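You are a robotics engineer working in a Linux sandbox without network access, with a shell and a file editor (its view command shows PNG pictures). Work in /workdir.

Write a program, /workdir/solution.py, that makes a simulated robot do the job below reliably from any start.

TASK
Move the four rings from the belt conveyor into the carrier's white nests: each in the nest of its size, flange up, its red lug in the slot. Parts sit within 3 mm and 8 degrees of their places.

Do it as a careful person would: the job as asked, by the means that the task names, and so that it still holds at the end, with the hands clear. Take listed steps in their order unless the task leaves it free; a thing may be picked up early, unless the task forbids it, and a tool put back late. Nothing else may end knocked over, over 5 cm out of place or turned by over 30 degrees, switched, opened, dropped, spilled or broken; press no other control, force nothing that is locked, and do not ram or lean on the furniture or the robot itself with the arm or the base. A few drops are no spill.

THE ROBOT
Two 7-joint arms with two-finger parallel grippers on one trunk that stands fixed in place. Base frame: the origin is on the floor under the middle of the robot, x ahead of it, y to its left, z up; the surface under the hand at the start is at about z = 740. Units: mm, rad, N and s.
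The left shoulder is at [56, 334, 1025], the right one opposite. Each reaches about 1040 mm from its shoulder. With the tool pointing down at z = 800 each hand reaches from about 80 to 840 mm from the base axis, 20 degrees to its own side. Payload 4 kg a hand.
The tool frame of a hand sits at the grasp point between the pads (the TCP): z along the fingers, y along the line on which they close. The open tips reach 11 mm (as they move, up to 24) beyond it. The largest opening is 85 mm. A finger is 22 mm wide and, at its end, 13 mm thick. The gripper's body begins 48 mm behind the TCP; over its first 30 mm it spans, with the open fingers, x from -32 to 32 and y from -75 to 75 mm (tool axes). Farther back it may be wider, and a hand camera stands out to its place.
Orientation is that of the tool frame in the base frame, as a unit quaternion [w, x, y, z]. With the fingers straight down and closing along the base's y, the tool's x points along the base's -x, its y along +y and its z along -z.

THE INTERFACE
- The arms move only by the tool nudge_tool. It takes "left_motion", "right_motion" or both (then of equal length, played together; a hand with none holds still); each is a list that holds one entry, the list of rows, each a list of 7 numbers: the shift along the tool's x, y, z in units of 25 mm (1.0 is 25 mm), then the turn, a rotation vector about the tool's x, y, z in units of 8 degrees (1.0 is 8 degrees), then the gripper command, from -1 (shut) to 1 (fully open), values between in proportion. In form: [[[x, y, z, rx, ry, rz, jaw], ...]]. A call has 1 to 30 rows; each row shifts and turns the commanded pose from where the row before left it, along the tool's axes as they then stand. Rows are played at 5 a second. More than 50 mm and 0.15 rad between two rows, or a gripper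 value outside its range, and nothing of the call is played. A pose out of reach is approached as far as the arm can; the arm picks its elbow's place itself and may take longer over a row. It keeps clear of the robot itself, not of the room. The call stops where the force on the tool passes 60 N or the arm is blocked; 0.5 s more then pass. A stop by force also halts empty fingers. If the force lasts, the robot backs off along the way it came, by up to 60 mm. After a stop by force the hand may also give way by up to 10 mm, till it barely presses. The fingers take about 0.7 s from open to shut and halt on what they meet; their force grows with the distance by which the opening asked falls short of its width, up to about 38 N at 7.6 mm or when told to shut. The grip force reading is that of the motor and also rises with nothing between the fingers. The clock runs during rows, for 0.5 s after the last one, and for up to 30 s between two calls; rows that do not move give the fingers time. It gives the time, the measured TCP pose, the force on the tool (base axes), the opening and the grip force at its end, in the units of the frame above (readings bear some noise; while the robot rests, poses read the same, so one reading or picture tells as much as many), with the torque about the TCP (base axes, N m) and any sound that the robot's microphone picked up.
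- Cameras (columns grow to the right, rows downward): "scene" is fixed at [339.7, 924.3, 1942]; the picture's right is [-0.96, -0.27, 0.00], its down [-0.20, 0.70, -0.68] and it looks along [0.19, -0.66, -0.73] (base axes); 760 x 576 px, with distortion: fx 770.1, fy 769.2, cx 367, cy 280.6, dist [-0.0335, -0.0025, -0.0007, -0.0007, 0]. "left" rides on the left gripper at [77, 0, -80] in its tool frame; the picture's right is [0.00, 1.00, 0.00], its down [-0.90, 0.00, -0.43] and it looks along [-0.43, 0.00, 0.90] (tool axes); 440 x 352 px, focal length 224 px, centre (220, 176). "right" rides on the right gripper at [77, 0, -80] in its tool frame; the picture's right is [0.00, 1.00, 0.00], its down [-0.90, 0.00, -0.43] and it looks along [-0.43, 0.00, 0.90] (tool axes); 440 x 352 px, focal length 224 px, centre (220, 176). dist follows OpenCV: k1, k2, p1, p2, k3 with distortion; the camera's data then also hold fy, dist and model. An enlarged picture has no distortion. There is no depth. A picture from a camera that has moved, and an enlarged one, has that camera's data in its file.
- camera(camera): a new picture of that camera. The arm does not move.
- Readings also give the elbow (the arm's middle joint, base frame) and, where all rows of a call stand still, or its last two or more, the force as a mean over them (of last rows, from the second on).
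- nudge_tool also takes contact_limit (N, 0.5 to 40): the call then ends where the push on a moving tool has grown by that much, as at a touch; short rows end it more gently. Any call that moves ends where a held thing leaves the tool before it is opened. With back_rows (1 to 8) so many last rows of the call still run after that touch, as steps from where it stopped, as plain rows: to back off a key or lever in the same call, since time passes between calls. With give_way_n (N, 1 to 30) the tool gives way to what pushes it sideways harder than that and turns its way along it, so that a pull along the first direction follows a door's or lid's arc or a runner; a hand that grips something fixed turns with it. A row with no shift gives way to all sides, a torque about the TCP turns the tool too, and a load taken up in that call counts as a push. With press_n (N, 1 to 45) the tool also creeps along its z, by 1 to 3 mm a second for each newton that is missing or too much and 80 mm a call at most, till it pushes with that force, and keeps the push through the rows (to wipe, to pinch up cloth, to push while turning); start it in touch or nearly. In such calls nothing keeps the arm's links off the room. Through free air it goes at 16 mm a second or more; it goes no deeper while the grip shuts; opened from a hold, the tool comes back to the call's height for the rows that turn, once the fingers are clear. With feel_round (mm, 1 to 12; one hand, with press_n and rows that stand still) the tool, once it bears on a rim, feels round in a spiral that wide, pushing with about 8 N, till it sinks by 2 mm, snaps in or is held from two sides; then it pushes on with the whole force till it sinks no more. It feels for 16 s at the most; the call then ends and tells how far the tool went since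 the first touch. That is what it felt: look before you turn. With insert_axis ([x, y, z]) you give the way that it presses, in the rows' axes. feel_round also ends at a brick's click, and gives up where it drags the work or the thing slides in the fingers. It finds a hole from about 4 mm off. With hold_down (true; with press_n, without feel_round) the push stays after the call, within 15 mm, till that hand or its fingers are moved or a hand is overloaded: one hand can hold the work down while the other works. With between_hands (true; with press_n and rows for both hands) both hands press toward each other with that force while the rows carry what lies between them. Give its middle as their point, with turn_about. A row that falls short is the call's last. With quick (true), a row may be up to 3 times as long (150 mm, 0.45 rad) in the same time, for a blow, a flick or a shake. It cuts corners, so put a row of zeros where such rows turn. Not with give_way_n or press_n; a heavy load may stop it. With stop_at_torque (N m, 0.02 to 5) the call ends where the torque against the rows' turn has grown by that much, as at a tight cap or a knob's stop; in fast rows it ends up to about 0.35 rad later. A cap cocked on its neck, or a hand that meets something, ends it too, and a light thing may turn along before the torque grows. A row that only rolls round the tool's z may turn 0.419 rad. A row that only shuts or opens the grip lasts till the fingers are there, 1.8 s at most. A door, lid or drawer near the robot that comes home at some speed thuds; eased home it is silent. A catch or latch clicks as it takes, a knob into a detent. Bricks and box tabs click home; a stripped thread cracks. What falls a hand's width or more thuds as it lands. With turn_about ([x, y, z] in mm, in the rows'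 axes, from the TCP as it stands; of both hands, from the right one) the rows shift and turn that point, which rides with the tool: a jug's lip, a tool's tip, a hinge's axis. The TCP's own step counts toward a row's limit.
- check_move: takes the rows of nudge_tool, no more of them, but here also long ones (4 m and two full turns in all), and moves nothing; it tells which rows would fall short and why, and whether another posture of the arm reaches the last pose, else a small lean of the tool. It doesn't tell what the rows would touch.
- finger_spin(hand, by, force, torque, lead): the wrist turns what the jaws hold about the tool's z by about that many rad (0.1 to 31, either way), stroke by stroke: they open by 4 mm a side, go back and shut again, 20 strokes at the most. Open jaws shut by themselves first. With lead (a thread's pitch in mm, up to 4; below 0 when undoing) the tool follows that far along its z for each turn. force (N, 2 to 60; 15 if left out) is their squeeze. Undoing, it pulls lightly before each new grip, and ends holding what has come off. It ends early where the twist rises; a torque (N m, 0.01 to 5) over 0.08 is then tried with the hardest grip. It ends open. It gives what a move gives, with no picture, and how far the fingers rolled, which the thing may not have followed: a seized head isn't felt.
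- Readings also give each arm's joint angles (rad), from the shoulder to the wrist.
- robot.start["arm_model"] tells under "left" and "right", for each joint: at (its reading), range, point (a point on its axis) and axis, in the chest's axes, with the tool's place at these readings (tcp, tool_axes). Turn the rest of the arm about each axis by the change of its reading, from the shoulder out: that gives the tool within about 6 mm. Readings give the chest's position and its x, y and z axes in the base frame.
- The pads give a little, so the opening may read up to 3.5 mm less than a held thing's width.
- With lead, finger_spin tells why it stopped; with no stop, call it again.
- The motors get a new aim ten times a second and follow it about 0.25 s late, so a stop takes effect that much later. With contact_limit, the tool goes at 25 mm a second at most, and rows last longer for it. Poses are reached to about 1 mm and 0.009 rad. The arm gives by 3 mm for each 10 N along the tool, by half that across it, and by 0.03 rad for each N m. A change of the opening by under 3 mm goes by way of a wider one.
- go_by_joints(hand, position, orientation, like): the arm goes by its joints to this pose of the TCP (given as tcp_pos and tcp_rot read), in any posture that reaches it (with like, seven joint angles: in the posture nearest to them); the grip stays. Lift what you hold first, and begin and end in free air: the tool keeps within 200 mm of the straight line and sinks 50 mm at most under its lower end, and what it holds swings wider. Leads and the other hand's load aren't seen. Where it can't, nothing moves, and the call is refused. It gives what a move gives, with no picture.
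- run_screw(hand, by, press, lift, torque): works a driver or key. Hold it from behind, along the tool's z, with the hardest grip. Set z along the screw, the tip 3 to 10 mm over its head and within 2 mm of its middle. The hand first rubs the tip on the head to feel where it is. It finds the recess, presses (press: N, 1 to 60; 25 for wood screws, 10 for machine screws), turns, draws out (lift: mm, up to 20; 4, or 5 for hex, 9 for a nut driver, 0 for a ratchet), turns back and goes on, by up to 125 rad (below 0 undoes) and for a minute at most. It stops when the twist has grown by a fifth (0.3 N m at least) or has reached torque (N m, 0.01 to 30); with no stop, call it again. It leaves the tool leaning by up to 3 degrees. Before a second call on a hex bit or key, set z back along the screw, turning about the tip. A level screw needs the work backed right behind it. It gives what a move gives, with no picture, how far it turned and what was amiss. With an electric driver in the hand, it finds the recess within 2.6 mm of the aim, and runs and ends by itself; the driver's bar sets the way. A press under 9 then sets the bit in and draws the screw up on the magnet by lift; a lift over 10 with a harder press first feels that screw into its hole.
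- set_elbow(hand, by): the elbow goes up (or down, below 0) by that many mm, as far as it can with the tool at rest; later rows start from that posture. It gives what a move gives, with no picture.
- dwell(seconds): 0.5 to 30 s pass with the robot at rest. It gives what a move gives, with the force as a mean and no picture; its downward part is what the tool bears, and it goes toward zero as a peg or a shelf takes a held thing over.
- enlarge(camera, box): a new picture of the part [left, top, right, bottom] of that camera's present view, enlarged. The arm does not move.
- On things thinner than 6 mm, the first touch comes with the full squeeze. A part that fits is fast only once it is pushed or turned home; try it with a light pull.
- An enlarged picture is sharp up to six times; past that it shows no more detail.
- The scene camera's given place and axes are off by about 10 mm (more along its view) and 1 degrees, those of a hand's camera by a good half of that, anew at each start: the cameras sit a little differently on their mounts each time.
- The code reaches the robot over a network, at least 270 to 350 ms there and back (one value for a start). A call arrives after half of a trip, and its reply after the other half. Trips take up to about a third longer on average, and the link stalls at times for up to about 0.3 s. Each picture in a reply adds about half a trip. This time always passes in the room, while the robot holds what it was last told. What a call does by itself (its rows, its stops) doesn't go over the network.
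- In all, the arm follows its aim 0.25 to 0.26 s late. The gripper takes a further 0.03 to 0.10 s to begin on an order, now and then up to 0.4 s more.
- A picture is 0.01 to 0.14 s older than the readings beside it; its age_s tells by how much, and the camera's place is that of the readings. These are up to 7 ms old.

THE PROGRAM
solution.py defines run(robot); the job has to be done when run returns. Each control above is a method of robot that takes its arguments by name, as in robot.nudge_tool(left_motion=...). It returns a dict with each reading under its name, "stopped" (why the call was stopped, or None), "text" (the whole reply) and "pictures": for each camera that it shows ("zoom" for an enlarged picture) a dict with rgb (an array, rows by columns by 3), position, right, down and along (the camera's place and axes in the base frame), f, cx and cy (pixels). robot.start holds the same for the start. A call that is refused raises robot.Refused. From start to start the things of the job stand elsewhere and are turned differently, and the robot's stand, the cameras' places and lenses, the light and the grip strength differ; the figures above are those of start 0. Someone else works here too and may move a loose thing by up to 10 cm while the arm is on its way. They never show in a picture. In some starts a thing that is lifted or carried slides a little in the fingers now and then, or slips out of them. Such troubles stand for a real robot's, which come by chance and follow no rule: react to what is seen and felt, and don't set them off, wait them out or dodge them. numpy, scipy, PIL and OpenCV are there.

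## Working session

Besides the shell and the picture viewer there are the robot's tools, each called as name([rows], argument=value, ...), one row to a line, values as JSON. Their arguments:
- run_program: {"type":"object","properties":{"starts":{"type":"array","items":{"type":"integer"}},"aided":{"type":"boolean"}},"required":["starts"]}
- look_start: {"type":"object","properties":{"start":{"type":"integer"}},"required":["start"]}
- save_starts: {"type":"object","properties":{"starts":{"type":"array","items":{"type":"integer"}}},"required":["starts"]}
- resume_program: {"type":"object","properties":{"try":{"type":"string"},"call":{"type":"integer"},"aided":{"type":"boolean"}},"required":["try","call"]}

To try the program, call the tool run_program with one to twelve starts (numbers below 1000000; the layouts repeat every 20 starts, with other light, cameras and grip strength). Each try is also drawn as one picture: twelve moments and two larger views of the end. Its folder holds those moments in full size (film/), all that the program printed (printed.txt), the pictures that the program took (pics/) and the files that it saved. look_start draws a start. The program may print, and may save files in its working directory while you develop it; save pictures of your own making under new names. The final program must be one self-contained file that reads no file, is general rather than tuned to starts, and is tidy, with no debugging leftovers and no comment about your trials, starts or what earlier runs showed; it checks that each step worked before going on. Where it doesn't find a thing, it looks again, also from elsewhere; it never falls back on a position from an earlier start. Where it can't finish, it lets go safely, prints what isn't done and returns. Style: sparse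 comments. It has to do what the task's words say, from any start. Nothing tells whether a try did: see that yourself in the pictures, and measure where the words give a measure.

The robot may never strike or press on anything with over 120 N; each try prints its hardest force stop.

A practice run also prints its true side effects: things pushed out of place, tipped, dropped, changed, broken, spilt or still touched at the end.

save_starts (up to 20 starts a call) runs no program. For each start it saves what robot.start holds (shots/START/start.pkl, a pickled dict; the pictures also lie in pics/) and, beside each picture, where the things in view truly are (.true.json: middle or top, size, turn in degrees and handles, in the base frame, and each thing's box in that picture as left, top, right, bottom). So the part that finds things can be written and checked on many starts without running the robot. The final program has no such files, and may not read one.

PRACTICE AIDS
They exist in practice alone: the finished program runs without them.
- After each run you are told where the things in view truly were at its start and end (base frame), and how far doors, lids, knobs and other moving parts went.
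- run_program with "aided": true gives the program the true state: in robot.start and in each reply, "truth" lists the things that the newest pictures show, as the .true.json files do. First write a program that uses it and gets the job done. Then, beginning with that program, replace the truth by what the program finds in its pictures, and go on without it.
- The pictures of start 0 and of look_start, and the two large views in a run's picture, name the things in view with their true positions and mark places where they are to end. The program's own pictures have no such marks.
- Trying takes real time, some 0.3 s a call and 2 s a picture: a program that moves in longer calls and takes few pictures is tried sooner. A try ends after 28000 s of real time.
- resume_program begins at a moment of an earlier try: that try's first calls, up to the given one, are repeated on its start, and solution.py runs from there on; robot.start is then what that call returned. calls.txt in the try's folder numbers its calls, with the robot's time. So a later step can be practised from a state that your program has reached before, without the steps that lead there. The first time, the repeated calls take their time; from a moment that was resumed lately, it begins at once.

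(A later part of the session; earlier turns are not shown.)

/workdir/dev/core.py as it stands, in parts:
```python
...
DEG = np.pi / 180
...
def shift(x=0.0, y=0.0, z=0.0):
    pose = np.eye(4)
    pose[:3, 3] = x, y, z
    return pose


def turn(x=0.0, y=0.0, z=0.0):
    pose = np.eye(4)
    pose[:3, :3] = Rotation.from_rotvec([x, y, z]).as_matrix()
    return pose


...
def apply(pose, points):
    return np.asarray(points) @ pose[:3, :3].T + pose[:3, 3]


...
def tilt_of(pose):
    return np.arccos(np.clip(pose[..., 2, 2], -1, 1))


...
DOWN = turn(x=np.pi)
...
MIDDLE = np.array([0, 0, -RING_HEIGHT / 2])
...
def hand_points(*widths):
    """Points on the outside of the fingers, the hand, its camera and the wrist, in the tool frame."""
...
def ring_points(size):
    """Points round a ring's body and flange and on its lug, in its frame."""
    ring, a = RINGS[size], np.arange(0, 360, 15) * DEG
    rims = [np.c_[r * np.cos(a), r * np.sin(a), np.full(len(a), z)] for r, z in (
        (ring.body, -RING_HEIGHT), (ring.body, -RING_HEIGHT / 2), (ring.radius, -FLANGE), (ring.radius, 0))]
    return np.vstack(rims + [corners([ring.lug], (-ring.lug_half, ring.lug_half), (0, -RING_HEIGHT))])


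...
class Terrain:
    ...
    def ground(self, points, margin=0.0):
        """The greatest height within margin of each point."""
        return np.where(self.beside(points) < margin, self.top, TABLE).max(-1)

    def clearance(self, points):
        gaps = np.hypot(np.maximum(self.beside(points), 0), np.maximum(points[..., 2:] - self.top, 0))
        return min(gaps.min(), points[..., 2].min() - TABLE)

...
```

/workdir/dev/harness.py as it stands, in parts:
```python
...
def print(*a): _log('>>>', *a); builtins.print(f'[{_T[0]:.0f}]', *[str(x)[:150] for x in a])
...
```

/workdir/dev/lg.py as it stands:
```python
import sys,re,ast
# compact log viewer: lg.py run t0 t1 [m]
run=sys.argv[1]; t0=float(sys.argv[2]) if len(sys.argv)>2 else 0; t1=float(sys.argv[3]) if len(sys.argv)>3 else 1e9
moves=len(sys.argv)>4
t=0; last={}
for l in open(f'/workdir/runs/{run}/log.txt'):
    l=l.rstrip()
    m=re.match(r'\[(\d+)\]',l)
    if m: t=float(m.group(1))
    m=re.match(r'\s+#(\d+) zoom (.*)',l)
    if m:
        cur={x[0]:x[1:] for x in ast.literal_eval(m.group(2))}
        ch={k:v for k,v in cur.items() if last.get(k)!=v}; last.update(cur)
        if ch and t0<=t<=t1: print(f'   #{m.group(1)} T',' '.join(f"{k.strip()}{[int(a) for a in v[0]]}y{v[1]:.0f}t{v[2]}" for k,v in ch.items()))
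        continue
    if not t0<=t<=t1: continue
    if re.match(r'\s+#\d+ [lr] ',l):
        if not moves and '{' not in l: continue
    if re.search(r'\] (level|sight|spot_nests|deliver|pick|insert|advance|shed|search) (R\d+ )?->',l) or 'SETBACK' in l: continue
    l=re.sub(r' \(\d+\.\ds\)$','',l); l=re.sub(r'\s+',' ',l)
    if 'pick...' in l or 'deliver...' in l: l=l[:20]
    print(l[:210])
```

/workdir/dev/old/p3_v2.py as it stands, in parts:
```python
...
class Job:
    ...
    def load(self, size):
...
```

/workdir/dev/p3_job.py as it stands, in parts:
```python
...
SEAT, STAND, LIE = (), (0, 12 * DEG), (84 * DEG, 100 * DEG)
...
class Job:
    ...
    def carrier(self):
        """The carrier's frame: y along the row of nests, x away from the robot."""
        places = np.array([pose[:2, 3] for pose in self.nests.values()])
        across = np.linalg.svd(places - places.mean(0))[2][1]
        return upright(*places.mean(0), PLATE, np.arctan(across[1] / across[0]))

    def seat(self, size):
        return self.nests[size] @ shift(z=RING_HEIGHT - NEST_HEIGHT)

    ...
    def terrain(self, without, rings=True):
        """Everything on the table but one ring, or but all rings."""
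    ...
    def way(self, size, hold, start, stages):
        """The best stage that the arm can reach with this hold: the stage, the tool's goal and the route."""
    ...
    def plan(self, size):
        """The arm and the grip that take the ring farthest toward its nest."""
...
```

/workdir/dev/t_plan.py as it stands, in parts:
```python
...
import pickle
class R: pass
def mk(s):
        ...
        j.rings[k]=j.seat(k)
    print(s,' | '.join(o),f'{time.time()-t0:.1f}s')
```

```bash
cd /workdir/dev && sed -i "s/^class R: pass/class R: Refused=KeyError/" t_plan.py && python3 t_plan.py
cat > t_fall.py <<'E'
from t_plan import *
import collections
rng=np.random.default_rng(int(sys.argv[1]) if len(sys.argv)>1 else 0)
def rest(j,k,x,y,att):
    P=shift(x,y,0)@att@shift(*-MIDDLE); pts=apply(P,ring_points(k)); t=j.terrain(k)
    dz=(t.ground(pts,0)-pts[:,2]).max()
    return shift(z=dz)@P
res=collections.Counter()
for n in range(70):
    s=int(rng.integers(20)); j=mk(s); k=int(rng.integers(4))
    for i in range(k): j.rings[i]=j.seat(i)
    c=j.carrier[:3,3]
    kind=rng.choice(['side','side','side','up','down','tilt'])
    tilt={'side':rng.choice([84,90,96]),'up':0,'down':180,'tilt':rng.uniform(15,165)}[kind]
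    for _ in range(200):
        att=turn(z=rng.uniform(0,7))@turn(y=tilt*DEG)@turn(z=rng.uniform(0,7))
        x=rng.uniform(45,85); y=rng.uniform(-260,260)
        P=rest(j,k,c[0]+x,c[1]+y,att)
        if apply(P,ring_points(k))[:,2].min()<754 and apply(P,ring_points(k))[:,0].max()<c[0]+100: break
    else: continue
    j.rings[k]=P; t0=time.time()
    try:
        p=j.plan(k); j.arm=p.arm; st,g,r=j.way(k,p.grip.hold,p.tool,(SEAT,STAND,LIE))
        room=j.terrain(k).clearance(apply(p.tool,hand_points(p.grip.width,p.grip.opening)))
        o=f"{p.arm.side[0]} c{p.grip.cost:.0f} w{p.grip.width} lean{tilt_of(p.tool@DOWN)/DEG:.0f} room{room:.1f} {['SEAT','STAND','LIE'][(SEAT,STAND,LIE).index(st)]}"
    except Setback as e: o='FAIL '+str(e)
    print(s,k,kind,f"x{x:.0f} y{y:.0f} z{apply(P,MIDDLE)[2]:.0f} axis{P[:3,2]} lug{P[:3,0]}",o,f'{time.time()-t0:.1f}s')
E
python3 t_fall.py
```

```text
0 r c0 l0 st0 n25 z859 | l c0 l12 st0 n47 z858 | l c0 l0 st0 n20 z857 | r c1 l0 st0 n23 z856 1.2s
1 r c0 l0 st0 n14 z859 | l c0 l0 st0 n37 z858 | l c0 l0 st0 n25 z857 | l c1 l0 st0 n18 z856 0.7s
2 r c13 l0 st0 n41 z894 | l c0 l6 st0 n37 z858 | r c0 l0 st0 n33 z857 | r c1 l0 st0 n23 z856 1.0s
3 r c5 l0 st0 n30 z863 | l c1 l0 st0 n34 z889 | r c0 l0 st0 n25 z857 | r c1 l0 st0 n24 z856 0.8s
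4 r c0 l0 st0 n28 z859 | l c1 l0 st0 n35 z874 | l c0 l0 st0 n18 z857 | r c1 l0 st0 n18 z856 0.7s
5 r c0 l0 st0 n28 z859 | l c1 l0 st0 n27 z858 | r c0 l0 st0 n30 z857 | r c1 l0 st0 n19 z856 0.6s
6 r c0 l0 st0 n32 z859 | l c0 l0 st0 n30 z858 | r c11 l0 st0 n47 z870 | l c1 l0 st0 n19 z856 0.8s
7 r c0 l0 st0 n21 z859 | l c1 l0 st0 n47 z889 | r c1 l0 st0 n26 z857 | l c0 l0 st0 n32 z856 0.7s
8 r c2 l0 st0 n38 z859 | l c0 l6 st0 n18 z858 | l c0 l18 st0 n31 z857 | l c1 l0 st0 n26 z856 0.8s
9 r c0 l0 st0 n31 z859 | l c5 l0 st0 n35 z858 | l c0 l0 st0 n21 z857 | l c0 l0 st0 n27 z856 0.7s
10 r c1 l0 st0 n31 z859 | l c0 l0 st0 n27 z858 | r c0 l0 st0 n31 z857 | l c0 l0 st0 n37 z856 0.7s
11 r c0 l0 st0 n30 z859 | l c0 l18 st0 n37 z858 | r c0 l0 st0 n28 z857 | r c2 l12 st0 n35 z856 0.8s
12 r c1 l0 st0 n32 z859 | r c0 l6 st0 n30 z858 | r c0 l0 st0 n23 z873 | r c1 l0 st0 n23 z856 0.7s
13 r c1 l0 st0 n28 z859 | l c1 l0 st0 n28 z889 | r c1 l0 st0 n32 z857 | r c1 l0 st0 n23 z856 0.7s
14 r c0 l0 st0 n34 z886 | l c1 l0 st0 n36 z858 | r c2 l0 st0 n28 z873 | l c0 l0 st0 n19 z856 0.8s
15 r c4 l0 st0 n41 z881 | r c1 l0 st0 n26 z858 | r c2 l0 st0 n23 z857 | r c1 l0 st0 n20 z856 0.7s
16 r c0 l0 st0 n32 z859 | l c0 l6 st0 n28 z889 | r c0 l0 st0 n31 z857 | l c0 l0 st0 n40 z856 0.8s
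17 r c0 l0 st0 n26 z859 | l c1 l0 st0 n38 z858 | l c0 l0 st0 n28 z857 | l c0 l0 st0 n41 z856 0.8s
18 r c0 l0 st0 n36 z859 | r c0 l0 st0 n35 z858 | l c0 l0 st0 n19 z873 | r c1 l0 st0 n23 z856 0.6s
19 r c0 l0 st0 n36 z859 | l c1 l0 st0 n33 z858 | l c0 l0 st0 n25 z857 | l c0 l0 st0 n26 z856 0.7s
17 2 up x46 y119 z769 axis[0. 0. 1.] lug[ 1.  -0.3  0. ] l c0 w50.0 lean0 room12.6 SEAT 0.2s
16 0 side x46 y-195 z773 axis[-0.5  0.9 -0.1] lug[-0.2 -0.   1. ] r c10 w38.0 lean30 room5.1 STAND 0.7s
0 2 up x61 y-190 z769 axis[0. 0. 1.] lug[-1.   0.1  0. ] r c5 w50.0 lean0 room15.0 SEAT 0.2s
11 2 tilt x54 y64 z785 axis[-0.8  0.3  0.5] lug[-0.4  0.2 -0.9] r c1 w50.0 lean50 room5.8 SEAT 0.2s
0 0 side x47 y-85 z776 axis[-0.1  1.  -0.1] lug[ 0.2 -0.1 -1. ] l c15 w32.0 lean31 room3.9 STAND 1.5s
11 0 tilt x61 y-157 z778 axis[-0.   0.7 -0.7] lug[-0.3 -0.7 -0.7] r c13 w32.0 lean39 room2.1 LIE 0.3s
18 0 up x62 y63 z769 axis[0. 0. 1.] lug[-0.7 -0.7  0. ] l c1 w38.0 lean0 room10.1 SEAT 0.1s
6 3 up x66 y149 z769 axis[0. 0. 1.] lug[-0.8  0.6  0. ] l c2 w56.0 lean6 room12.0 SEAT 0.3s
1 1 side x74 y222 z764 axis[ 1.   0.2 -0.1] lug[-0.2  0.7 -0.7] l c11 w38.0 lean1 room4.7 LIE 0.5s
13 3 tilt x51 y246 z771 axis[ 0.5  0.3 -0.8] lug[-0.8 -0.1 -0.5] l c4 w50.0 lean4 room11.2 LIE 0.2s
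7 3 side x46 y114 z781 axis[ 0.4 -0.9 -0.1] lug[-0.8 -0.4  0.4] r c21 w50.0 lean19 room2.1 STAND 0.4s
6 0 side x68 y28 z766 axis[ 0.6  0.8 -0.1] lug[-0.7  0.6  0.4] l c22 w32.0 lean13 room2.2 LIE 0.7s
15 3 side x70 y239 z768 axis[-1.   0.2  0. ] lug[ 0.1  0.5 -0.8] r c15 w56.0 lean61 room5.5 SEAT 0.2s
12 1 side x61 y213 z768 axis[ 0.9 -0.3  0. ] lug[ 0.3  0.8 -0.5] r c16 w38.0 lean18 room3.4 STAND 0.7s
18 0 up x60 y-219 z769 axis[0. 0. 1.] lug[ 0.9 -0.4  0. ] r c0 w38.0 lean0 room6.9 SEAT 0.1s
5 2 up x65 y248 z757 axis[0. 0. 1.] lug[ 0.8 -0.6  0. ] l c2 w50.0 lean0 room5.7 SEAT 0.1s
13 3 side x65 y-81 z785 axis[ 1.  -0.2  0.1] lug[ 0.1 -0.1 -1. ] l c7 w50.0 lean10 room10.8 STAND 1.3s
11 3 down x67 y41 z769 axis[-0.  0. -1.] lug[ 0.9 -0.4 -0. ] r c3 w50.0 lean24 room6.2 LIE 0.3s
14 0 down x68 y-257 z757 axis[ 0.  0. -1.] lug[-1. -0. -0.] r c2 w32.0 lean12 room6.2 LIE 1.0s
10 3 down x48 y-223 z769 axis[ 0.  0. -1.] lug[-0.7  0.7 -0. ] r c2 w50.0 lean36 room6.0 LIE 0.3s
4 3 down x58 y110 z769 axis[ 0.  0. -1.] lug[ 0.9 -0.4 -0. ] r c2 w50.0 lean36 room5.8 LIE 0.2s
0 1 down x53 y160 z769 axis[ 0.  0. -1.] lug[ 1.  -0.3  0. ] r c2 w38.0 lean36 room11.8 LIE 0.2s
19 1 up x64 y163 z769 axis[0. 0. 1.] lug[ 1.  -0.2  0. ] r c0 w44.0 lean0 room8.4 SEAT 0.2s
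8 2 down x60 y-91 z769 axis[ 0.  0. -1.] lug[-0.6 -0.8 -0. ] l c4 w44.0 lean36 room6.1 LIE 0.3s
13 3 side x48 y108 z785 axis[-1.   0.2 -0.1] lug[ 0.1  0.1 -1. ] r c4 w56.0 lean31 room4.0 STAND 1.3s
6 3 tilt x59 y-43 z781 axis[ 0.7 -0.6  0.4] lug[0.6 0.8 0. ] r c21 w56.0 lean39 room2.3 SEAT 0.3s
8 2 up x64 y189 z769 axis[0. 0. 1.] lug[ 0.6 -0.8  0. ] l c2 w50.0 lean0 room12.5 SEAT 0.1s
2 2 tilt x61 y-222 z776 axis[-0.5 -0.6 -0.6] lug[ 0.8 -0.  -0.6] r c8 w34.0 lean41 room3.4 LIE 0.5s
9 1 side x68 y-239 z765 axis[ 0.9 -0.5  0. ] lug[-0. -0. -1.] l c2 w38.0 lean18 room3.4 LIE 0.7s
2 2 up x68 y-8 z769 axis[0. 0. 1.] lug[0.5 0.9 0. ] l c4 w50.0 lean0 room3.9 SEAT 0.2s
12 3 tilt x53 y6 z787 axis[-0.6  0.6 -0.5] lug[ 0.1 -0.6 -0.8] r c6 w56.0 lean42 room5.9 STAND 0.3s
11 0 up x54 y30 z769 axis[0. 0. 1.] lug[-1.  0.  0.] l c1 w38.0 lean0 room12.2 SEAT 0.1s
8 0 side x48 y-132 z773 axis[-0.2 -1.  -0.1] lug[-0.9  0.1  0.4] r c10 w34.0 lean8 room5.8 LIE 0.9s
2 2 up x69 y102 z769 axis[0. 0. 1.] lug[0.3 0.9 0. ] l c11 w50.0 lean0 room6.3 SEAT 0.3s
18 0 side x55 y167 z770 axis[1.  0.  0.1] lug[-0.1  0.7  0.7] r c7 w38.0 lean6 room6.7 STAND 0.4s
5 2 tilt x68 y-161 z773 axis[0.7 0.4 0.6] lug[ 0.5  0.4 -0.8] l c13 w44.0 lean14 room4.6 STAND 0.4s
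10 3 tilt x59 y10 z778 axis[ 0.4 -0.9  0.1] lug[ 0.5  0.1 -0.8] l c3 w34.0 lean8 room5.2 LIE 0.5s
16 1 tilt x53 y228 z765 axis[-0.7  0.1  0.7] lug[ 0.6 -0.5  0.7] r c2 w44.0 lean38 room6.5 SEAT 0.2s
19 0 side x74 y250 z763 axis[-0.6 -0.8  0.1] lug[ 0.3 -0.3 -0.9] r c18 w38.0 lean47 room1.0 STAND 1.1s
10 2 down x70 y-75 z769 axis[ 0. -0. -1.] lug[-0.7  0.7 -0. ] l c4 w44.0 lean36 room8.4 LIE 0.3s
1 2 tilt x66 y89 z778 axis[ 0.3  0.7 -0.7] lug[0.9 0.1 0.5] r c23 w44.0 lean33 room2.3 LIE 0.6s
6 3 down x64 y-111 z769 axis[ 0. -0. -1.] lug[-0.1 -1.   0. ] l c13 w50.0 lean36 room9.1 LIE 0.4s
9 0 up x72 y16 z757 axis[0. 0. 1.] lug[-0.3  1.   0. ] r c11 w38.0 lean0 room5.1 SEAT 0.3s
1 3 tilt x68 y33 z775 axis[ 0.  -1.   0.1] lug[0.5 0.1 0.8] l c6 w34.0 lean4 room8.4 LIE 0.5s
1 3 tilt x47 y-157 z784 axis[ 0.6 -0.1  0.8] lug[ 0.8 -0.1 -0.6] r c0 w56.0 lean28 room8.3 SEAT 0.2s
3 2 side x65 y164 z775 axis[ 0.2  1.  -0.1] lug[-0.7  0.1 -0.7] r c6 w34.0 lean14 room8.7 LIE 0.4s
14 0 side x56 y-72 z770 axis[-0.9  0.3  0.1] lug[-0.3 -0.8  0.5] r c19 w38.0 lean30 room5.5 STAND 0.4s
19 2 up x67 y-59 z769 axis[0. 0. 1.] lug[-1.   0.2  0. ] l c1 w50.0 lean0 room13.5 SEAT 0.1s
6 2 side x69 y58 z775 axis[-0.5  0.9  0. ] lug[0.5 0.3 0.8] l c15 w34.0 lean51 room2.8 LIE 0.8s
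17 1 side x48 y195 z776 axis[-1.   0.1  0. ] lug[ 0.1  0.4 -0.9] r c7 w44.0 lean66 room5.9 SEAT 0.2s
8 3 side x66 y173 z779 axis[0.9 0.4 0.1] lug[ 0.3 -0.8  0.5] l c28 w50.0 lean14 room6.1 STAND 0.7s
4 2 side x65 y-165 z775 axis[-1.   0.1  0.1] lug[-0.   0.8 -0.6] l c6 w50.0 lean42 room4.9 STAND 0.4s
18 1 side x75 y59 z762 axis[1.  0.1 0. ] lug[-0.   0.1  1. ] r c6 w38.0 lean6 room2.8 LIE 0.5s
4 1 up x62 y6 z769 axis[0. 0. 1.] lug[-0.8  0.6  0. ] r c1 w44.0 lean0 room12.4 SEAT 0.1s
0 0 side x69 y116 z771 axis[-0.6  0.8 -0.1] lug[0.3 0.3 0.9] r c14 w38.0 lean66 room4.0 SEAT 0.1s
19 0 side x63 y-49 z772 axis[-0.7 -0.7  0.1] lug[-0.1 -0.1 -1. ] l c12 w38.0 lean44 room5.6 STAND 0.3s
5 1 down x56 y90 z769 axis[-0.  0. -1.] lug[ 0.5 -0.9 -0. ] r c6 w38.0 lean36 room6.0 LIE 0.2s
11 2 down x50 y-220 z769 axis[ 0.  0. -1.] lug[-1.  -0.1 -0. ] r c4 w44.0 lean36 room8.6 LIE 0.2s
17 2 up x64 y-147 z769 axis[0. 0. 1.] lug[-0.9  0.4  0. ] l c1 w50.0 lean0 room10.3 SEAT 0.2s
5 1 side x60 y58 z773 axis[1.  0.2 0.1] lug[-0.1  0.2  1. ] l c14 w38.0 lean6 room9.4 STAND 1.8s
12 2 down x58 y222 z769 axis[ 0.  0. -1.] lug[-0.9 -0.3 -0. ] r c3 w44.0 lean36 room13.0 LIE 0.4s
17 1 up x73 y-95 z769 axis[0. 0. 1.] lug[-0.7  0.7  0. ] r c2 w44.0 lean0 room8.1 SEAT 0.2s
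3 3 up x60 y-198 z769 axis[0. 0. 1.] lug[-0.5 -0.9  0. ] r c7 w56.0 lean0 room7.5 SEAT 0.2s
2 1 up x51 y129 z769 axis[0. 0. 1.] lug[1.  0.3 0. ] r c1 w44.0 lean0 room9.6 SEAT 0.1s
4 2 up x52 y98 z769 axis[0. 0. 1.] lug[-0.9 -0.5  0. ] l c0 w50.0 lean0 room5.3 SEAT 0.1s
5 1 tilt x46 y-164 z782 axis[-0.3  0.7 -0.6] lug[-0.1 -0.6 -0.8] r c14 w38.0 lean50 room3.3 STAND 1.0s
17 0 side x75 y-199 z761 axis[-1.  -0.1 -0.1] lug[ 0.1 -1.  -0. ] l c24 w32.0 lean30 room5.1 STAND 0.6s
11 0 side x77 y-163 z761 axis[ 1.  -0.1 -0.1] lug[-0.1 -0.9  0.5] r c28 w32.0 lean1 room5.6 LIE 0.3s
19 1 down x52 y183 z769 axis[-0. -0. -1.] lug[ 0.8  0.6 -0. ] r c3 w38.0 lean36 room11.8 LIE 0.2s
19 3 tilt x50 y-70 z775 axis[ 0.2 -0.2  1. ] lug[-0.8  0.6  0.3] r c1 w56.0 lean8 room13.5 SEAT 0.1s
```

run_program(starts=[2,5,6,8,9,11], aided=true)

```text
start 2: the program ran to its end; ended at 250 s after 133 calls; force stops 0; side effects: none; picture: runs/012_start2/film.png
truly, at the start (base frame, mm): smallest lugged ring middle [630.0, -444.0, 817.0], turned 95.0 degrees; small lugged ring middle [606.0, 223.0, 817.0], turned -151.0 degrees; large lugged ring middle [632.0, -363.0, 817.0], turned 135.0 degrees; largest lugged ring middle [619.0, -166.0, 817.0], turned 27.0 degrees; nest carrier middle [455.0, -100.0, 751.0], turned -90.0 degrees
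truly, at the end (base frame, mm): smallest lugged ring middle [457.0, -50.0, 769.0], turned 0.0 degrees; small lugged ring middle [455.0, -249.0, 769.0], turned 89.0 degrees; large lugged ring middle [455.0, 49.0, 769.0], turned -90.0 degrees; largest lugged ring middle [454.0, -150.0, 769.0], turned 179.0 degrees
[249] All four rings are in their nests.

start 5: the program ran to its end; ended at 242 s after 130 calls; force stops 0; side effects: none; picture: runs/012_start5/film.png
truly, at the start (base frame, mm): smallest lugged ring middle [596.0, -224.0, 817.0], turned -125.0 degrees; small lugged ring middle [600.0, 125.0, 817.0], turned -87.0 degrees; large lugged ring middle [637.0, -122.0, 817.0], turned 86.0 degrees; largest lugged ring middle [609.0, -27.0, 817.0], turned 129.0 degrees; nest carrier middle [455.0, -50.0, 751.0], turned -90.0 degrees; two-way radio middle [880.0, -250.0, 832.0], turned -80.0 degrees
truly, at the end (base frame, mm): smallest lugged ring middle [457.0, 1.0, 769.0], turned -1.0 degrees; small lugged ring middle [455.0, -198.0, 769.0], turned 90.0 degrees; large lugged ring middle [454.0, 98.0, 769.0], turned -90.0 degrees; largest lugged ring middle [453.0, -100.0, 769.0], turned 180.0 degrees
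[242] All four rings are in their nests.

start 6: the program ran to its end; ended at 246 s after 129 calls; force stops 0; side effects: none; picture: runs/012_start6/film.png
truly, at the start (base frame, mm): smallest lugged ring middle [598.0, -184.0, 817.0], turned 78.0 degrees; small lugged ring middle [610.0, 260.0, 817.0], turned 23.0 degrees; large lugged ring middle [614.0, -295.0, 817.0], turned 135.0 degrees; largest lugged ring middle [625.0, 33.0, 817.0], turned -57.0 degrees; nest carrier middle [455.0, 50.0, 751.0], turned -90.0 degrees; leaflet middle [904.0, 240.0, 873.0], turned -90.0 degrees
truly, at the end (base frame, mm): smallest lugged ring middle [457.0, 100.0, 769.0], turned 0.0 degrees; small lugged ring middle [455.0, -99.0, 769.0], turned 90.0 degrees; large lugged ring middle [455.0, 198.0, 769.0], turned -90.0 degrees; largest lugged ring middle [453.0, 1.0, 769.0], turned 180.0 degrees
[245] All four rings are in their nests.

start 8: the program ran to its end; ended at 368 s after 193 calls; force stops 0; side effects: none; picture: runs/012_start8/film.png
truly, at the start (base frame, mm): smallest lugged ring middle [702.0, -268.0, 817.0], turned -178.0 degrees; small lugged ring middle [709.0, 43.0, 817.0], turned -25.0 degrees; large lugged ring middle [724.0, -46.0, 817.0], turned -25.0 degrees; largest lugged ring middle [725.0, 283.0, 817.0], turned -73.0 degrees; nest carrier middle [555.0, 50.0, 751.0], turned -90.0 degrees
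truly, at the end (base frame, mm): smallest lugged ring middle [557.0, 101.0, 769.0], turned 0.0 degrees; small lugged ring middle [555.0, -99.0, 769.0], turned 90.0 degrees; large lugged ring middle [556.0, 199.0, 769.0], turned -91.0 degrees; largest lugged ring middle [554.0, 0.0, 769.0], turned 180.0 degrees
[118] small ring: it slipped out of the fingers
[262] largest ring: it slipped out of the fingers
[368] All four rings are in their nests.

start 9: the program ran to its end; ended at 475 s after 249 calls; force stops 0; side effects: none; picture: runs/012_start9/film.png
truly, at the start (base frame, mm): smallest lugged ring middle [591.0, -174.0, 817.0], turned -51.0 degrees; small lugged ring middle [555.0, 294.0, 817.0], turned -161.0 degrees; large lugged ring middle [571.0, -57.0, 817.0], turned -82.0 degrees; largest lugged ring middle [574.0, 138.0, 817.0], turned -50.0 degrees; nest carrier middle [405.0, 0.0, 751.0], turned -90.0 degrees; two-way radio middle [830.0, -200.0, 832.0], turned -80.0 degrees; leaflet middle [852.0, 173.0, 873.0], turned -90.0 degrees
truly, at the end (base frame, mm): smallest lugged ring middle [407.0, 50.0, 769.0], turned 1.0 degrees; large lugged ring middle [406.0, 149.0, 769.0], turned -90.0 degrees; largest lugged ring middle [404.0, -50.0, 769.0], turned 180.0 degrees
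[107] small ring: it slipped out of the fingers
[173] small ring: it isn't where it was put down
[214] small ring: it slipped out of the fingers
[282] small ring: it slipped out of the fingers
[320] small ring: it slipped out of the fingers
[474] All four rings are in their nests.

start 11: the program ran to its end; ended at 288 s after 148 calls; force stops 0; side effects: none; picture: runs/012_start11/film.png
truly, at the start (base frame, mm): smallest lugged ring middle [721.0, -413.0, 817.0], turned 7.0 degrees; small lugged ring middle [729.0, 76.0, 817.0], turned -150.0 degrees; large lugged ring middle [722.0, -279.0, 817.0], turned -73.0 degrees; largest lugged ring middle [719.0, -55.0, 817.0], turned -69.0 degrees; nest carrier middle [555.0, -100.0, 751.0], turned -90.0 degrees
truly, at the end (base frame, mm): smallest lugged ring middle [556.0, -50.0, 769.0], turned 0.0 degrees; small lugged ring middle [555.0, -249.0, 769.0], turned 90.0 degrees; large lugged ring middle [555.0, 49.0, 769.0], turned -90.0 degrees; largest lugged ring middle [554.0, -149.0, 769.0], turned -179.0 degrees
[116] small ring: it slipped out of the fingers
[288] All four rings are in their nests.
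```

```bash
cd /workdir/dev; python3 lg.py 012_start9 95 400 | cut -c1-190 | head -130
```

```text
[96] locate R22 -> q0.89(555.8,294.0,833.2 yaw -161.3 tilt 0.4)c[555.8 293.9 816.2]
[100] deliver... ['1
   #57 T small lu[554, 292, 831]y-161t0
[100] locate R23 -> q0.88(555.5,292.9,848.3 yaw -161.5 tilt 0.3)c[555.4 292.8 831.3]
[100] way -> ((), (403.4,-150.1,789.5 yaw -90.3 tilt 179.7), [34 items])
 #59 l 30r [451.0, -7.9, 819.7] F [0.1, -0.7, -0.5] w 0.1 q [ 0.8 0.7 0.2 1.6 -0.2 0.9 0.4] {'stopped': 'stopped in row 25 (left hand): the held thing left the tool; the commanded pose is no
>>> small ring: it slipped out of the fingers
[107] shed... ['1']
[112] advance... ['1']
[112] search... ['1']
   #66 T small lu[481, 28, 762]y-155t84
[121] locate R24 -> q0.29(569.2,-57.7,833.9 yaw -75.3 tilt 0.5)c[569.3 -57.6 816.9]
[121] confirm -> False
[121] locate R25 -> q0.94(405.1,50.2,785.7 yaw 0.1 tilt 0.1)c[405.1 50.2 768.7]
[121] confirm -> True
[121] locate R26 -> q0.83(497.8,27.4,761.3 yaw -176.8 tilt 83.9)c[480.9 27. 759.5]
[121] hunt R27 -> q0.83(497.8,27.4,761.3 yaw -176.8 tilt 83.9)c[480.9 27. 759.5]
[121] plan -> left cost 13.4 w38.0 o54 hold(18.1,0.0,-16.1 yaw 0.0 tilt 102.0) tool(479.9,26.4,777.6 yaw -178.5 tilt 173.8)
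[140] locate R28 -> q0.69(499.2,29.1,762.5 yaw -175.8 tilt 83.9)c[482.3 28.6 760.7]
[140] confirm -> True
[140] plan -> left cost 13.4 w38.0 o54 hold(18.1,0.0,-16.1 yaw 0.0 tilt 102.0) tool(481.2,27.7,778.8 yaw -178.0 tilt 173.5)
[140] way -> ((0, 0.21), (555.8,-36.5,825.2 yaw -140.0 tilt 114.0), [23 items])
[140] pick... ['1', 
[148] locate R29 -> q0.69(498.0,28.7,762.2 yaw -175.7 tilt 84.5)c[481.1 28.2 760.6]
[155] deliver... ['1
   #79 T small lu[480, 29, 779]y-156t84
[155] locate R30 -> q0.64(498.3,29.2,777.5 yaw -176.2 tilt 84.9)c[481.4 28.8 776. ]
[155] way -> ((0, 0.21), (555.1,-37.1,825.7 yaw -140.0 tilt 112.9), [21 items])
   #82 T small lu[567, -28, 846]y-140t12 large lu[572, -74, 817]y-81t0
[163] locate R31 -> q0.60(571.6,-23.8,860.6 yaw -139.9 tilt 15.2)c[568.2 -26.7 844.2]
[163] way -> ((0, 0.21), (555.7,-76.3,826.2 yaw -140.0 tilt 109.4), [5 items])
 #85 l 11r [556.0, -75.7, 848.6] F [-0.2, -0.1, 0.4] w 38.0 q [1.4 1.4 0.7 1. 0.5 1.3 1.1] 5 {'stopped': "stopped in row 3 (left hand): the force on the tool changed by as much as was asked;
   #88 T small lu[559, -69, 817]y-147t0 large lu[569, -115, 817]y-87t0
[173] locate R32 -> q0.41(554.7,-72.5,842.4 yaw -147.0 tilt 26.9)c[560.5 -67.5 827.3]
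[173] confirm -> False
>>> small ring: it isn't where it was put down
[173] advance... ['1']
[173] search... ['1']
[187] spot_rings R33 -> {1:q0.68(558.9,-70.7,833.6 yaw -147.3 tilt 0.4)c[558.9 -70.6 816.6], 2:q0.65(567.5,-117.0,832.1 yaw -87.3 tilt 0.2)c[ 567.6 -117.1 815.1]}
[187] locate R34 -> q0.81(567.7,-116.6,832.4 yaw -87.0 tilt 0.2)c[ 567.7 -116.6 815.4]
[187] confirm -> True
[187] plan -> right cost 2.1 w44.0 o60 hold(-0.0,0.0,2.7 yaw 45.0 tilt 180.0) tool(558.9,-70.7,836.7 yaw -102.3 tilt 180.0)
[196] locate R35 -> q0.85(559.4,-67.1,832.6 yaw -147.9 tilt 0.2)c[559.4 -67. 815.6]
[196] confirm -> True
[196] plan -> right cost 2.1 w44.0 o60 hold(-0.0,0.0,2.7 yaw 45.0 tilt 180.0) tool(559.4,-67.1,835.4 yaw -102.9 tilt 179.8)
[196] way -> ((), (403.4,-149.7,788.7 yaw 134.7 tilt 180.0), [36 items])
[196] pick... ['1', 
[201] locate R36 -> q0.75(560.6,-67.3,834.2 yaw -147.8 tilt 0.3)c[560.6 -67.2 817.2]
[208] deliver... ['1
   #104 T small lu[559, -68, 817]y-146t0
[208] locate R37 -> q0.73(560.3,-67.9,833.6 yaw -145.9 tilt 0.6)c[560.4 -68. 816.6]
[208] way -> ((), (403.0,-150.3,804.7 yaw 132.4 tilt 179.5), [36 items])
 #106 r 30r [544.8, -67.2, 904.3] F [-0.9, 0.7, 0.2] w 0.0 q [ 0.7 0.7 0.3 1.3 -0.2 1.1 -1.8] {'stopped': 'stopped in row 9 (right hand): the held thing left the tool; the commanded pose is 
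>>> small ring: it slipped out of the fingers
[214] shed... ['1']
[219] advance... ['1']
[219] search... ['1']
   #112 T small lu[555, -8, 820]y133t84
[223] locate R38 -> q0.88(568.5,-116.7,833.3 yaw -87.1 tilt 0.4)c[ 568.6 -116.7 816.3]
[223] confirm -> True
[223] locate R39 -> q0.66(567.3,0.9,823.3 yaw 95.9 tilt 83.9)c[555.8 -11.5 821.5]
[223] locate R40 -> q0.41(302.1,-87.5,768.6 yaw 139.8 tilt 122.9)c[287.9 -87.8 777.9]
[223] locate R41 -> q0.37(291.6,-50.2,765.0 yaw -137.6 tilt 128.1)c[278.2 -50.2 775.5]
[223] locate R42 -> q0.48(464.0,-175.8,772.8 yaw -169.4 tilt 93.1)c[ 447. -175.2 773.7]
[223] locate R43 -> q0.37(416.6,35.2,777.0 yaw 71.8 tilt 161.4)c[418.8 30.3 793.1]
[223] hunt R44 -> q0.66(567.3,0.9,823.3 yaw 95.9 tilt 83.9)c[555.8 -11.5 821.5]
 #120 go_by_joints time: 250.0
left_tcp_pos: [289.9, 605.4, 985.6]
left_tcp_rot: [-0.001, 0.983, 0.181, 0.003]
left_contact_force: [0.7, 0.5, -1.1]
left_moment: [0.0, 0.02, 0.0]
left_width: 85.2
left_gripper_force: 0.0
left_joint angles: [-0.815, 0.185, 0.077, 1.861, -0.017, 1.093, 0.534]
left_elbow: [111.2, 390.6, 1437.0]
right_tcp_pos: [292.2, -602.3, 982.1]
right_tcp_rot: [0.001, 0.984, -0.18, 0.0]
right_contact_
[254] locate R45 -> q0.74(566.6,3.4,822.1 yaw 95.4 tilt 84.1)c[555.2 -9.2 820.4]
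[254] confirm -> True
[254] plan -> left cost 7.3 w44.0 o60 hold(-6.1,6.1,-0.2 yaw -45.0 tilt 102.0) tool(566.2,2.3,830.6 yaw 48.1 tilt 173.3)
[261] locate R46 -> q0.94(566.6,2.4,821.4 yaw 96.2 tilt 83.5)c[555.3 -10.1 819.5]
[261] confirm -> True
[261] plan -> left cost 11.0 w44.0 o60 hold(-8.9,8.9,3.6 yaw -45.0 tilt 114.0) tool(568.5,3.5,834.2 yaw 48.8 tilt 162.2)
[261] way -> ((0, 0.21), (562.3,-32.0,843.5 yaw 40.0 tilt 126.0), [15 items])
[261] pick... ['1', 
[267] locate R47 -> q0.94(565.6,3.5,822.2 yaw 96.9 tilt 83.6)c[554.3 -9. 820.3]
[272] deliver... ['1
   #134 T small lu[554, -7, 835]y134t84
[272] locate R48 -> q0.82(565.1,3.6,838.0 yaw 97.7 tilt 83.7)c[553.9 -9.1 836.1]
[272] way -> ((0, 0.21), (565.6,6.8,844.0 yaw 60.0 tilt 125.9), [14 items])
   #137 T small lu[550, -2, 817]y102t0
[279] locate R49 -> q-0.18(577.7,26.7,847.2 yaw -81.2 tilt 17.7)c[580.2 31.2 831. ]
 #138 l 3r [564.9, 8.7, 868.1] F [-0.2, -0.4, -0.3] w 0.0 q [ 1. 1.1 0.1 0.9 0.7 1.6 -2.2] {'stopped': 'stopped in row 1 (left hand): the held thing left the tool; the commanded pose is now 
>>> small ring: it slipped out of the fingers
[282] shed... ['1']
[287] advance... ['1']
[287] search... ['1']
[296] spot_rings R50 -> {1:q0.77(549.6,-6.7,833.2 yaw 100.7 tilt 0.4)c[549.6 -6.6 816.2]}
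[296] locate R51 -> q0.60(573.9,134.8,834.8 yaw -57.1 tilt 0.3)c[574. 134.8 817.8]
[296] confirm -> True
[296] locate R52 -> q0.91(567.4,-117.5,832.0 yaw -87.1 tilt 0.1)c[ 567.4 -117.5 815. ]
[296] confirm -> True
[296] plan -> right cost 0.0 w44.0 o60 hold(0.0,0.0,2.7 yaw 0.0 tilt 180.0) tool(549.6,-6.7,836.7 yaw 100.7 tilt 180.0)
[305] locate R53 -> q0.93(550.9,-4.0,833.7 yaw 101.1 tilt 0.3)c[550.8 -4. 816.7]
[305] confirm -> True
[305] plan -> right cost 0.0 w44.0 o60 hold(0.0,0.0,2.7 yaw 0.0 tilt 180.0) tool(550.8,-3.8,836.7 yaw 101.1 tilt 180.0)
[305] way -> ((), (403.4,-149.7,788.7 yaw 89.7 tilt 180.0), [17 items])
[305] pick... ['1', 
[310] locate R54 -> q0.91(549.8,-4.1,833.7 yaw 100.9 tilt 0.1)c[549.8 -4.2 816.7]
[314] deliver... ['1
   #157 T small lu[552, -2, 833]y102t0
[314] locate R55 -> q0.92(551.7,-4.2,849.9 yaw 101.2 tilt 0.2)c[551.6 -4.2 832.9]
[314] way -> ((), (403.0,-149.8,788.4 yaw 89.5 tilt 179.5), [16 items])
>>> small ring: it slipped out of the fingers
[320] shed... ['1']
[326] advance... ['1']
[326] search... ['1']
   #166 T small lu[404, -152, 774]y111t18
[330] locate R56 -> q0.99(402.9,-160.1,787.8 yaw 109.2 tilt 17.8)c[ 404.2 -155. 771.6]
[330] hunt R57 -> q0.99(402.9,-160.1,787.8 yaw 109.2 tilt 17.8)c[ 404.2 -155. 771.6]
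[330] plan -> right cost 1.9 w44.0 o60 hold(1.3,-0.7,2.5 yaw -30.0 tilt 162.0) tool(402.9,-159.4,790.6 yaw 79.0 tilt 178.8)
[338] locate R58 -> q0.91(403.6,-159.7,788.6 yaw 110.0 tilt 17.6)c[ 405. -154.7 772.4]
[338] confirm -> True
[338] plan -> right cost 1.8 w44.0 o60 hold(0.9,-0.5,2.6 yaw -30.0 tilt 168.0) tool(403.6,-159.5,791.5 yaw 79.8 tilt 174.3)
[338] way -> ((), (403.9,-148.8,788.6 yaw 59.7 tilt 168.0), [9 items])
[338] pick... ['1', 
[344] locate R59 -> q0.90(403.6,-158.6,789.6 yaw 109.9 tilt 17.5)c[ 405. -153.7 773.3]
[348] deliver... ['1
   #176 T small lu[404, -151, 790]y111t18
```

View /workdir/runs/012_start9/film.png

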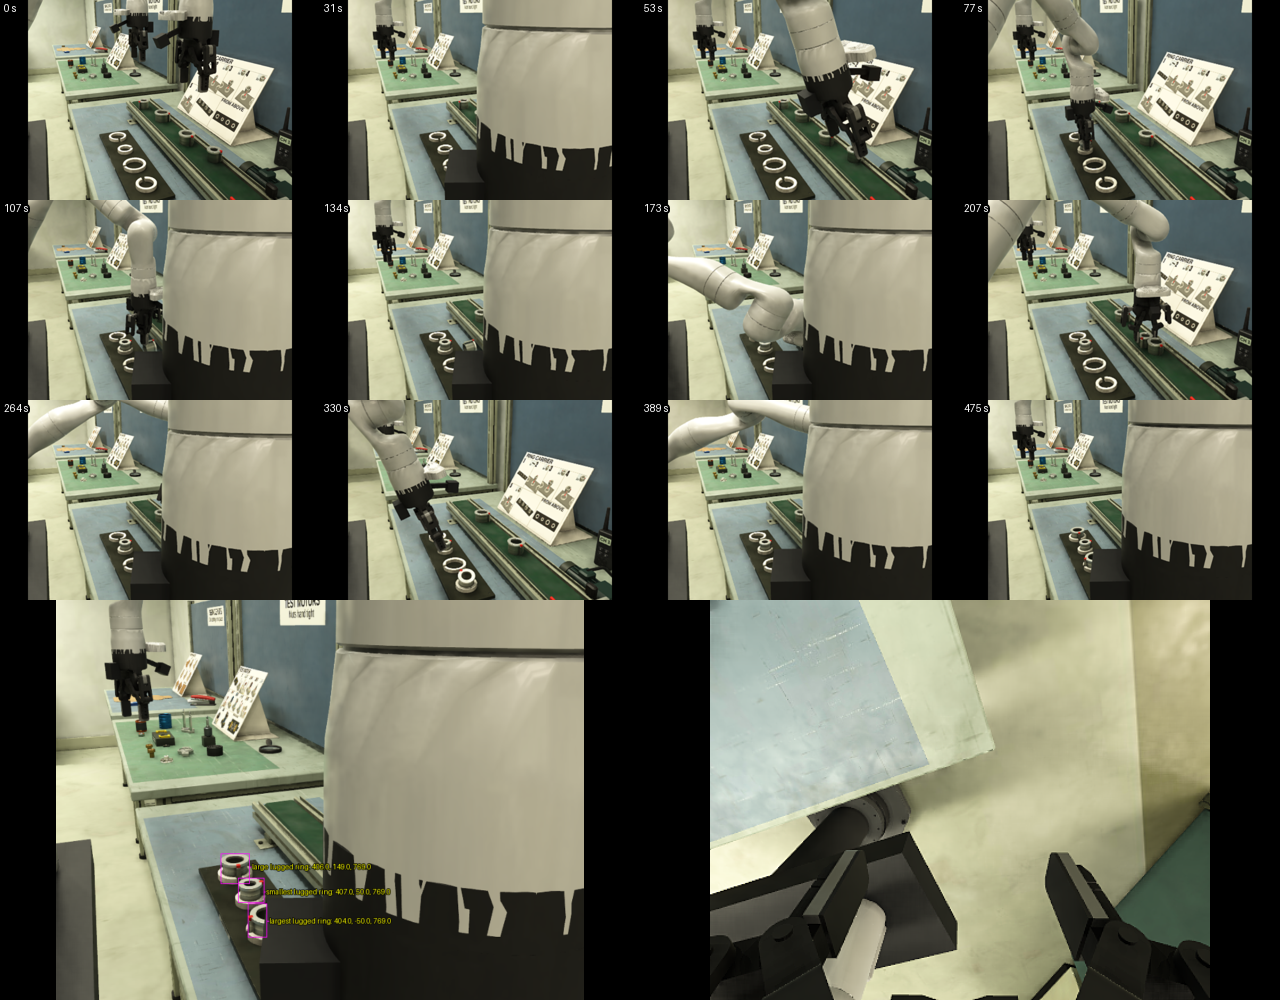

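```bash
cd /workdir/dev && python3 rv.py 012_start9 24 28 31 32 37 39 49 51 26; python3 - <<'E'
import json
for s in range(20):
    j=json.load(open(f'/workdir/shots/{s}/pics/000_scene.json'))
    print(s,[round(x) for x in j['position']],end='; ')
E
grep -n -B3 -A1 go_by_joints ../runs/012_start9/log.txt | cut -c1-330
```

```text
0 [340, 924, 1942]; 1 [-64, -369, 1831]; 2 [320, -150, 1762]; 3 [47, 1334, 1821]; 4 [155, 20, 1691]; 5 [371, 721, 1334]; 6 [237, -850, 1084]; 7 [212, -653, 1242]; 8 [527, 669, 1699]; 9 [187, -724, 1180]; 10 [480, -637, 1428]; 11 [506, -799, 1489]; 12 [-5, -459, 1507]; 13 [94, 689, 1370]; 14 [217, 688, 1204]; 15 [106, -782, 1376]; 16 [466, -731, 1387]; 17 [76, 1079, 1598]; 18 [228, -60, 1769]; 19 [10, 1051, 1538]; 222-[223] hunt R44 -> q0.66(567.3,0.9,823.3 yaw 95.9 tilt 83.9)c[555.8 -11.5 821.5] (10.3s)
223-   #118 r 15r [292.5, -602.3, 982.0] F [0.3, -0.3, -0.7] w 85.4 q [-0.3  0.2  0.7  1.9 -0.2  1.1  0.7]  
224-   #119 l 1r [289.5, 602.8, 986.8] F [-0.9, 0.2, 0.3] w 85.2 q [ 1.7 -0.2  2.6  1.9  0.1  1.1  0.4]  
225:   #120 go_by_joints time: 250.0
226-left_tcp_pos: [289.9, 605.4, 985.6]
```

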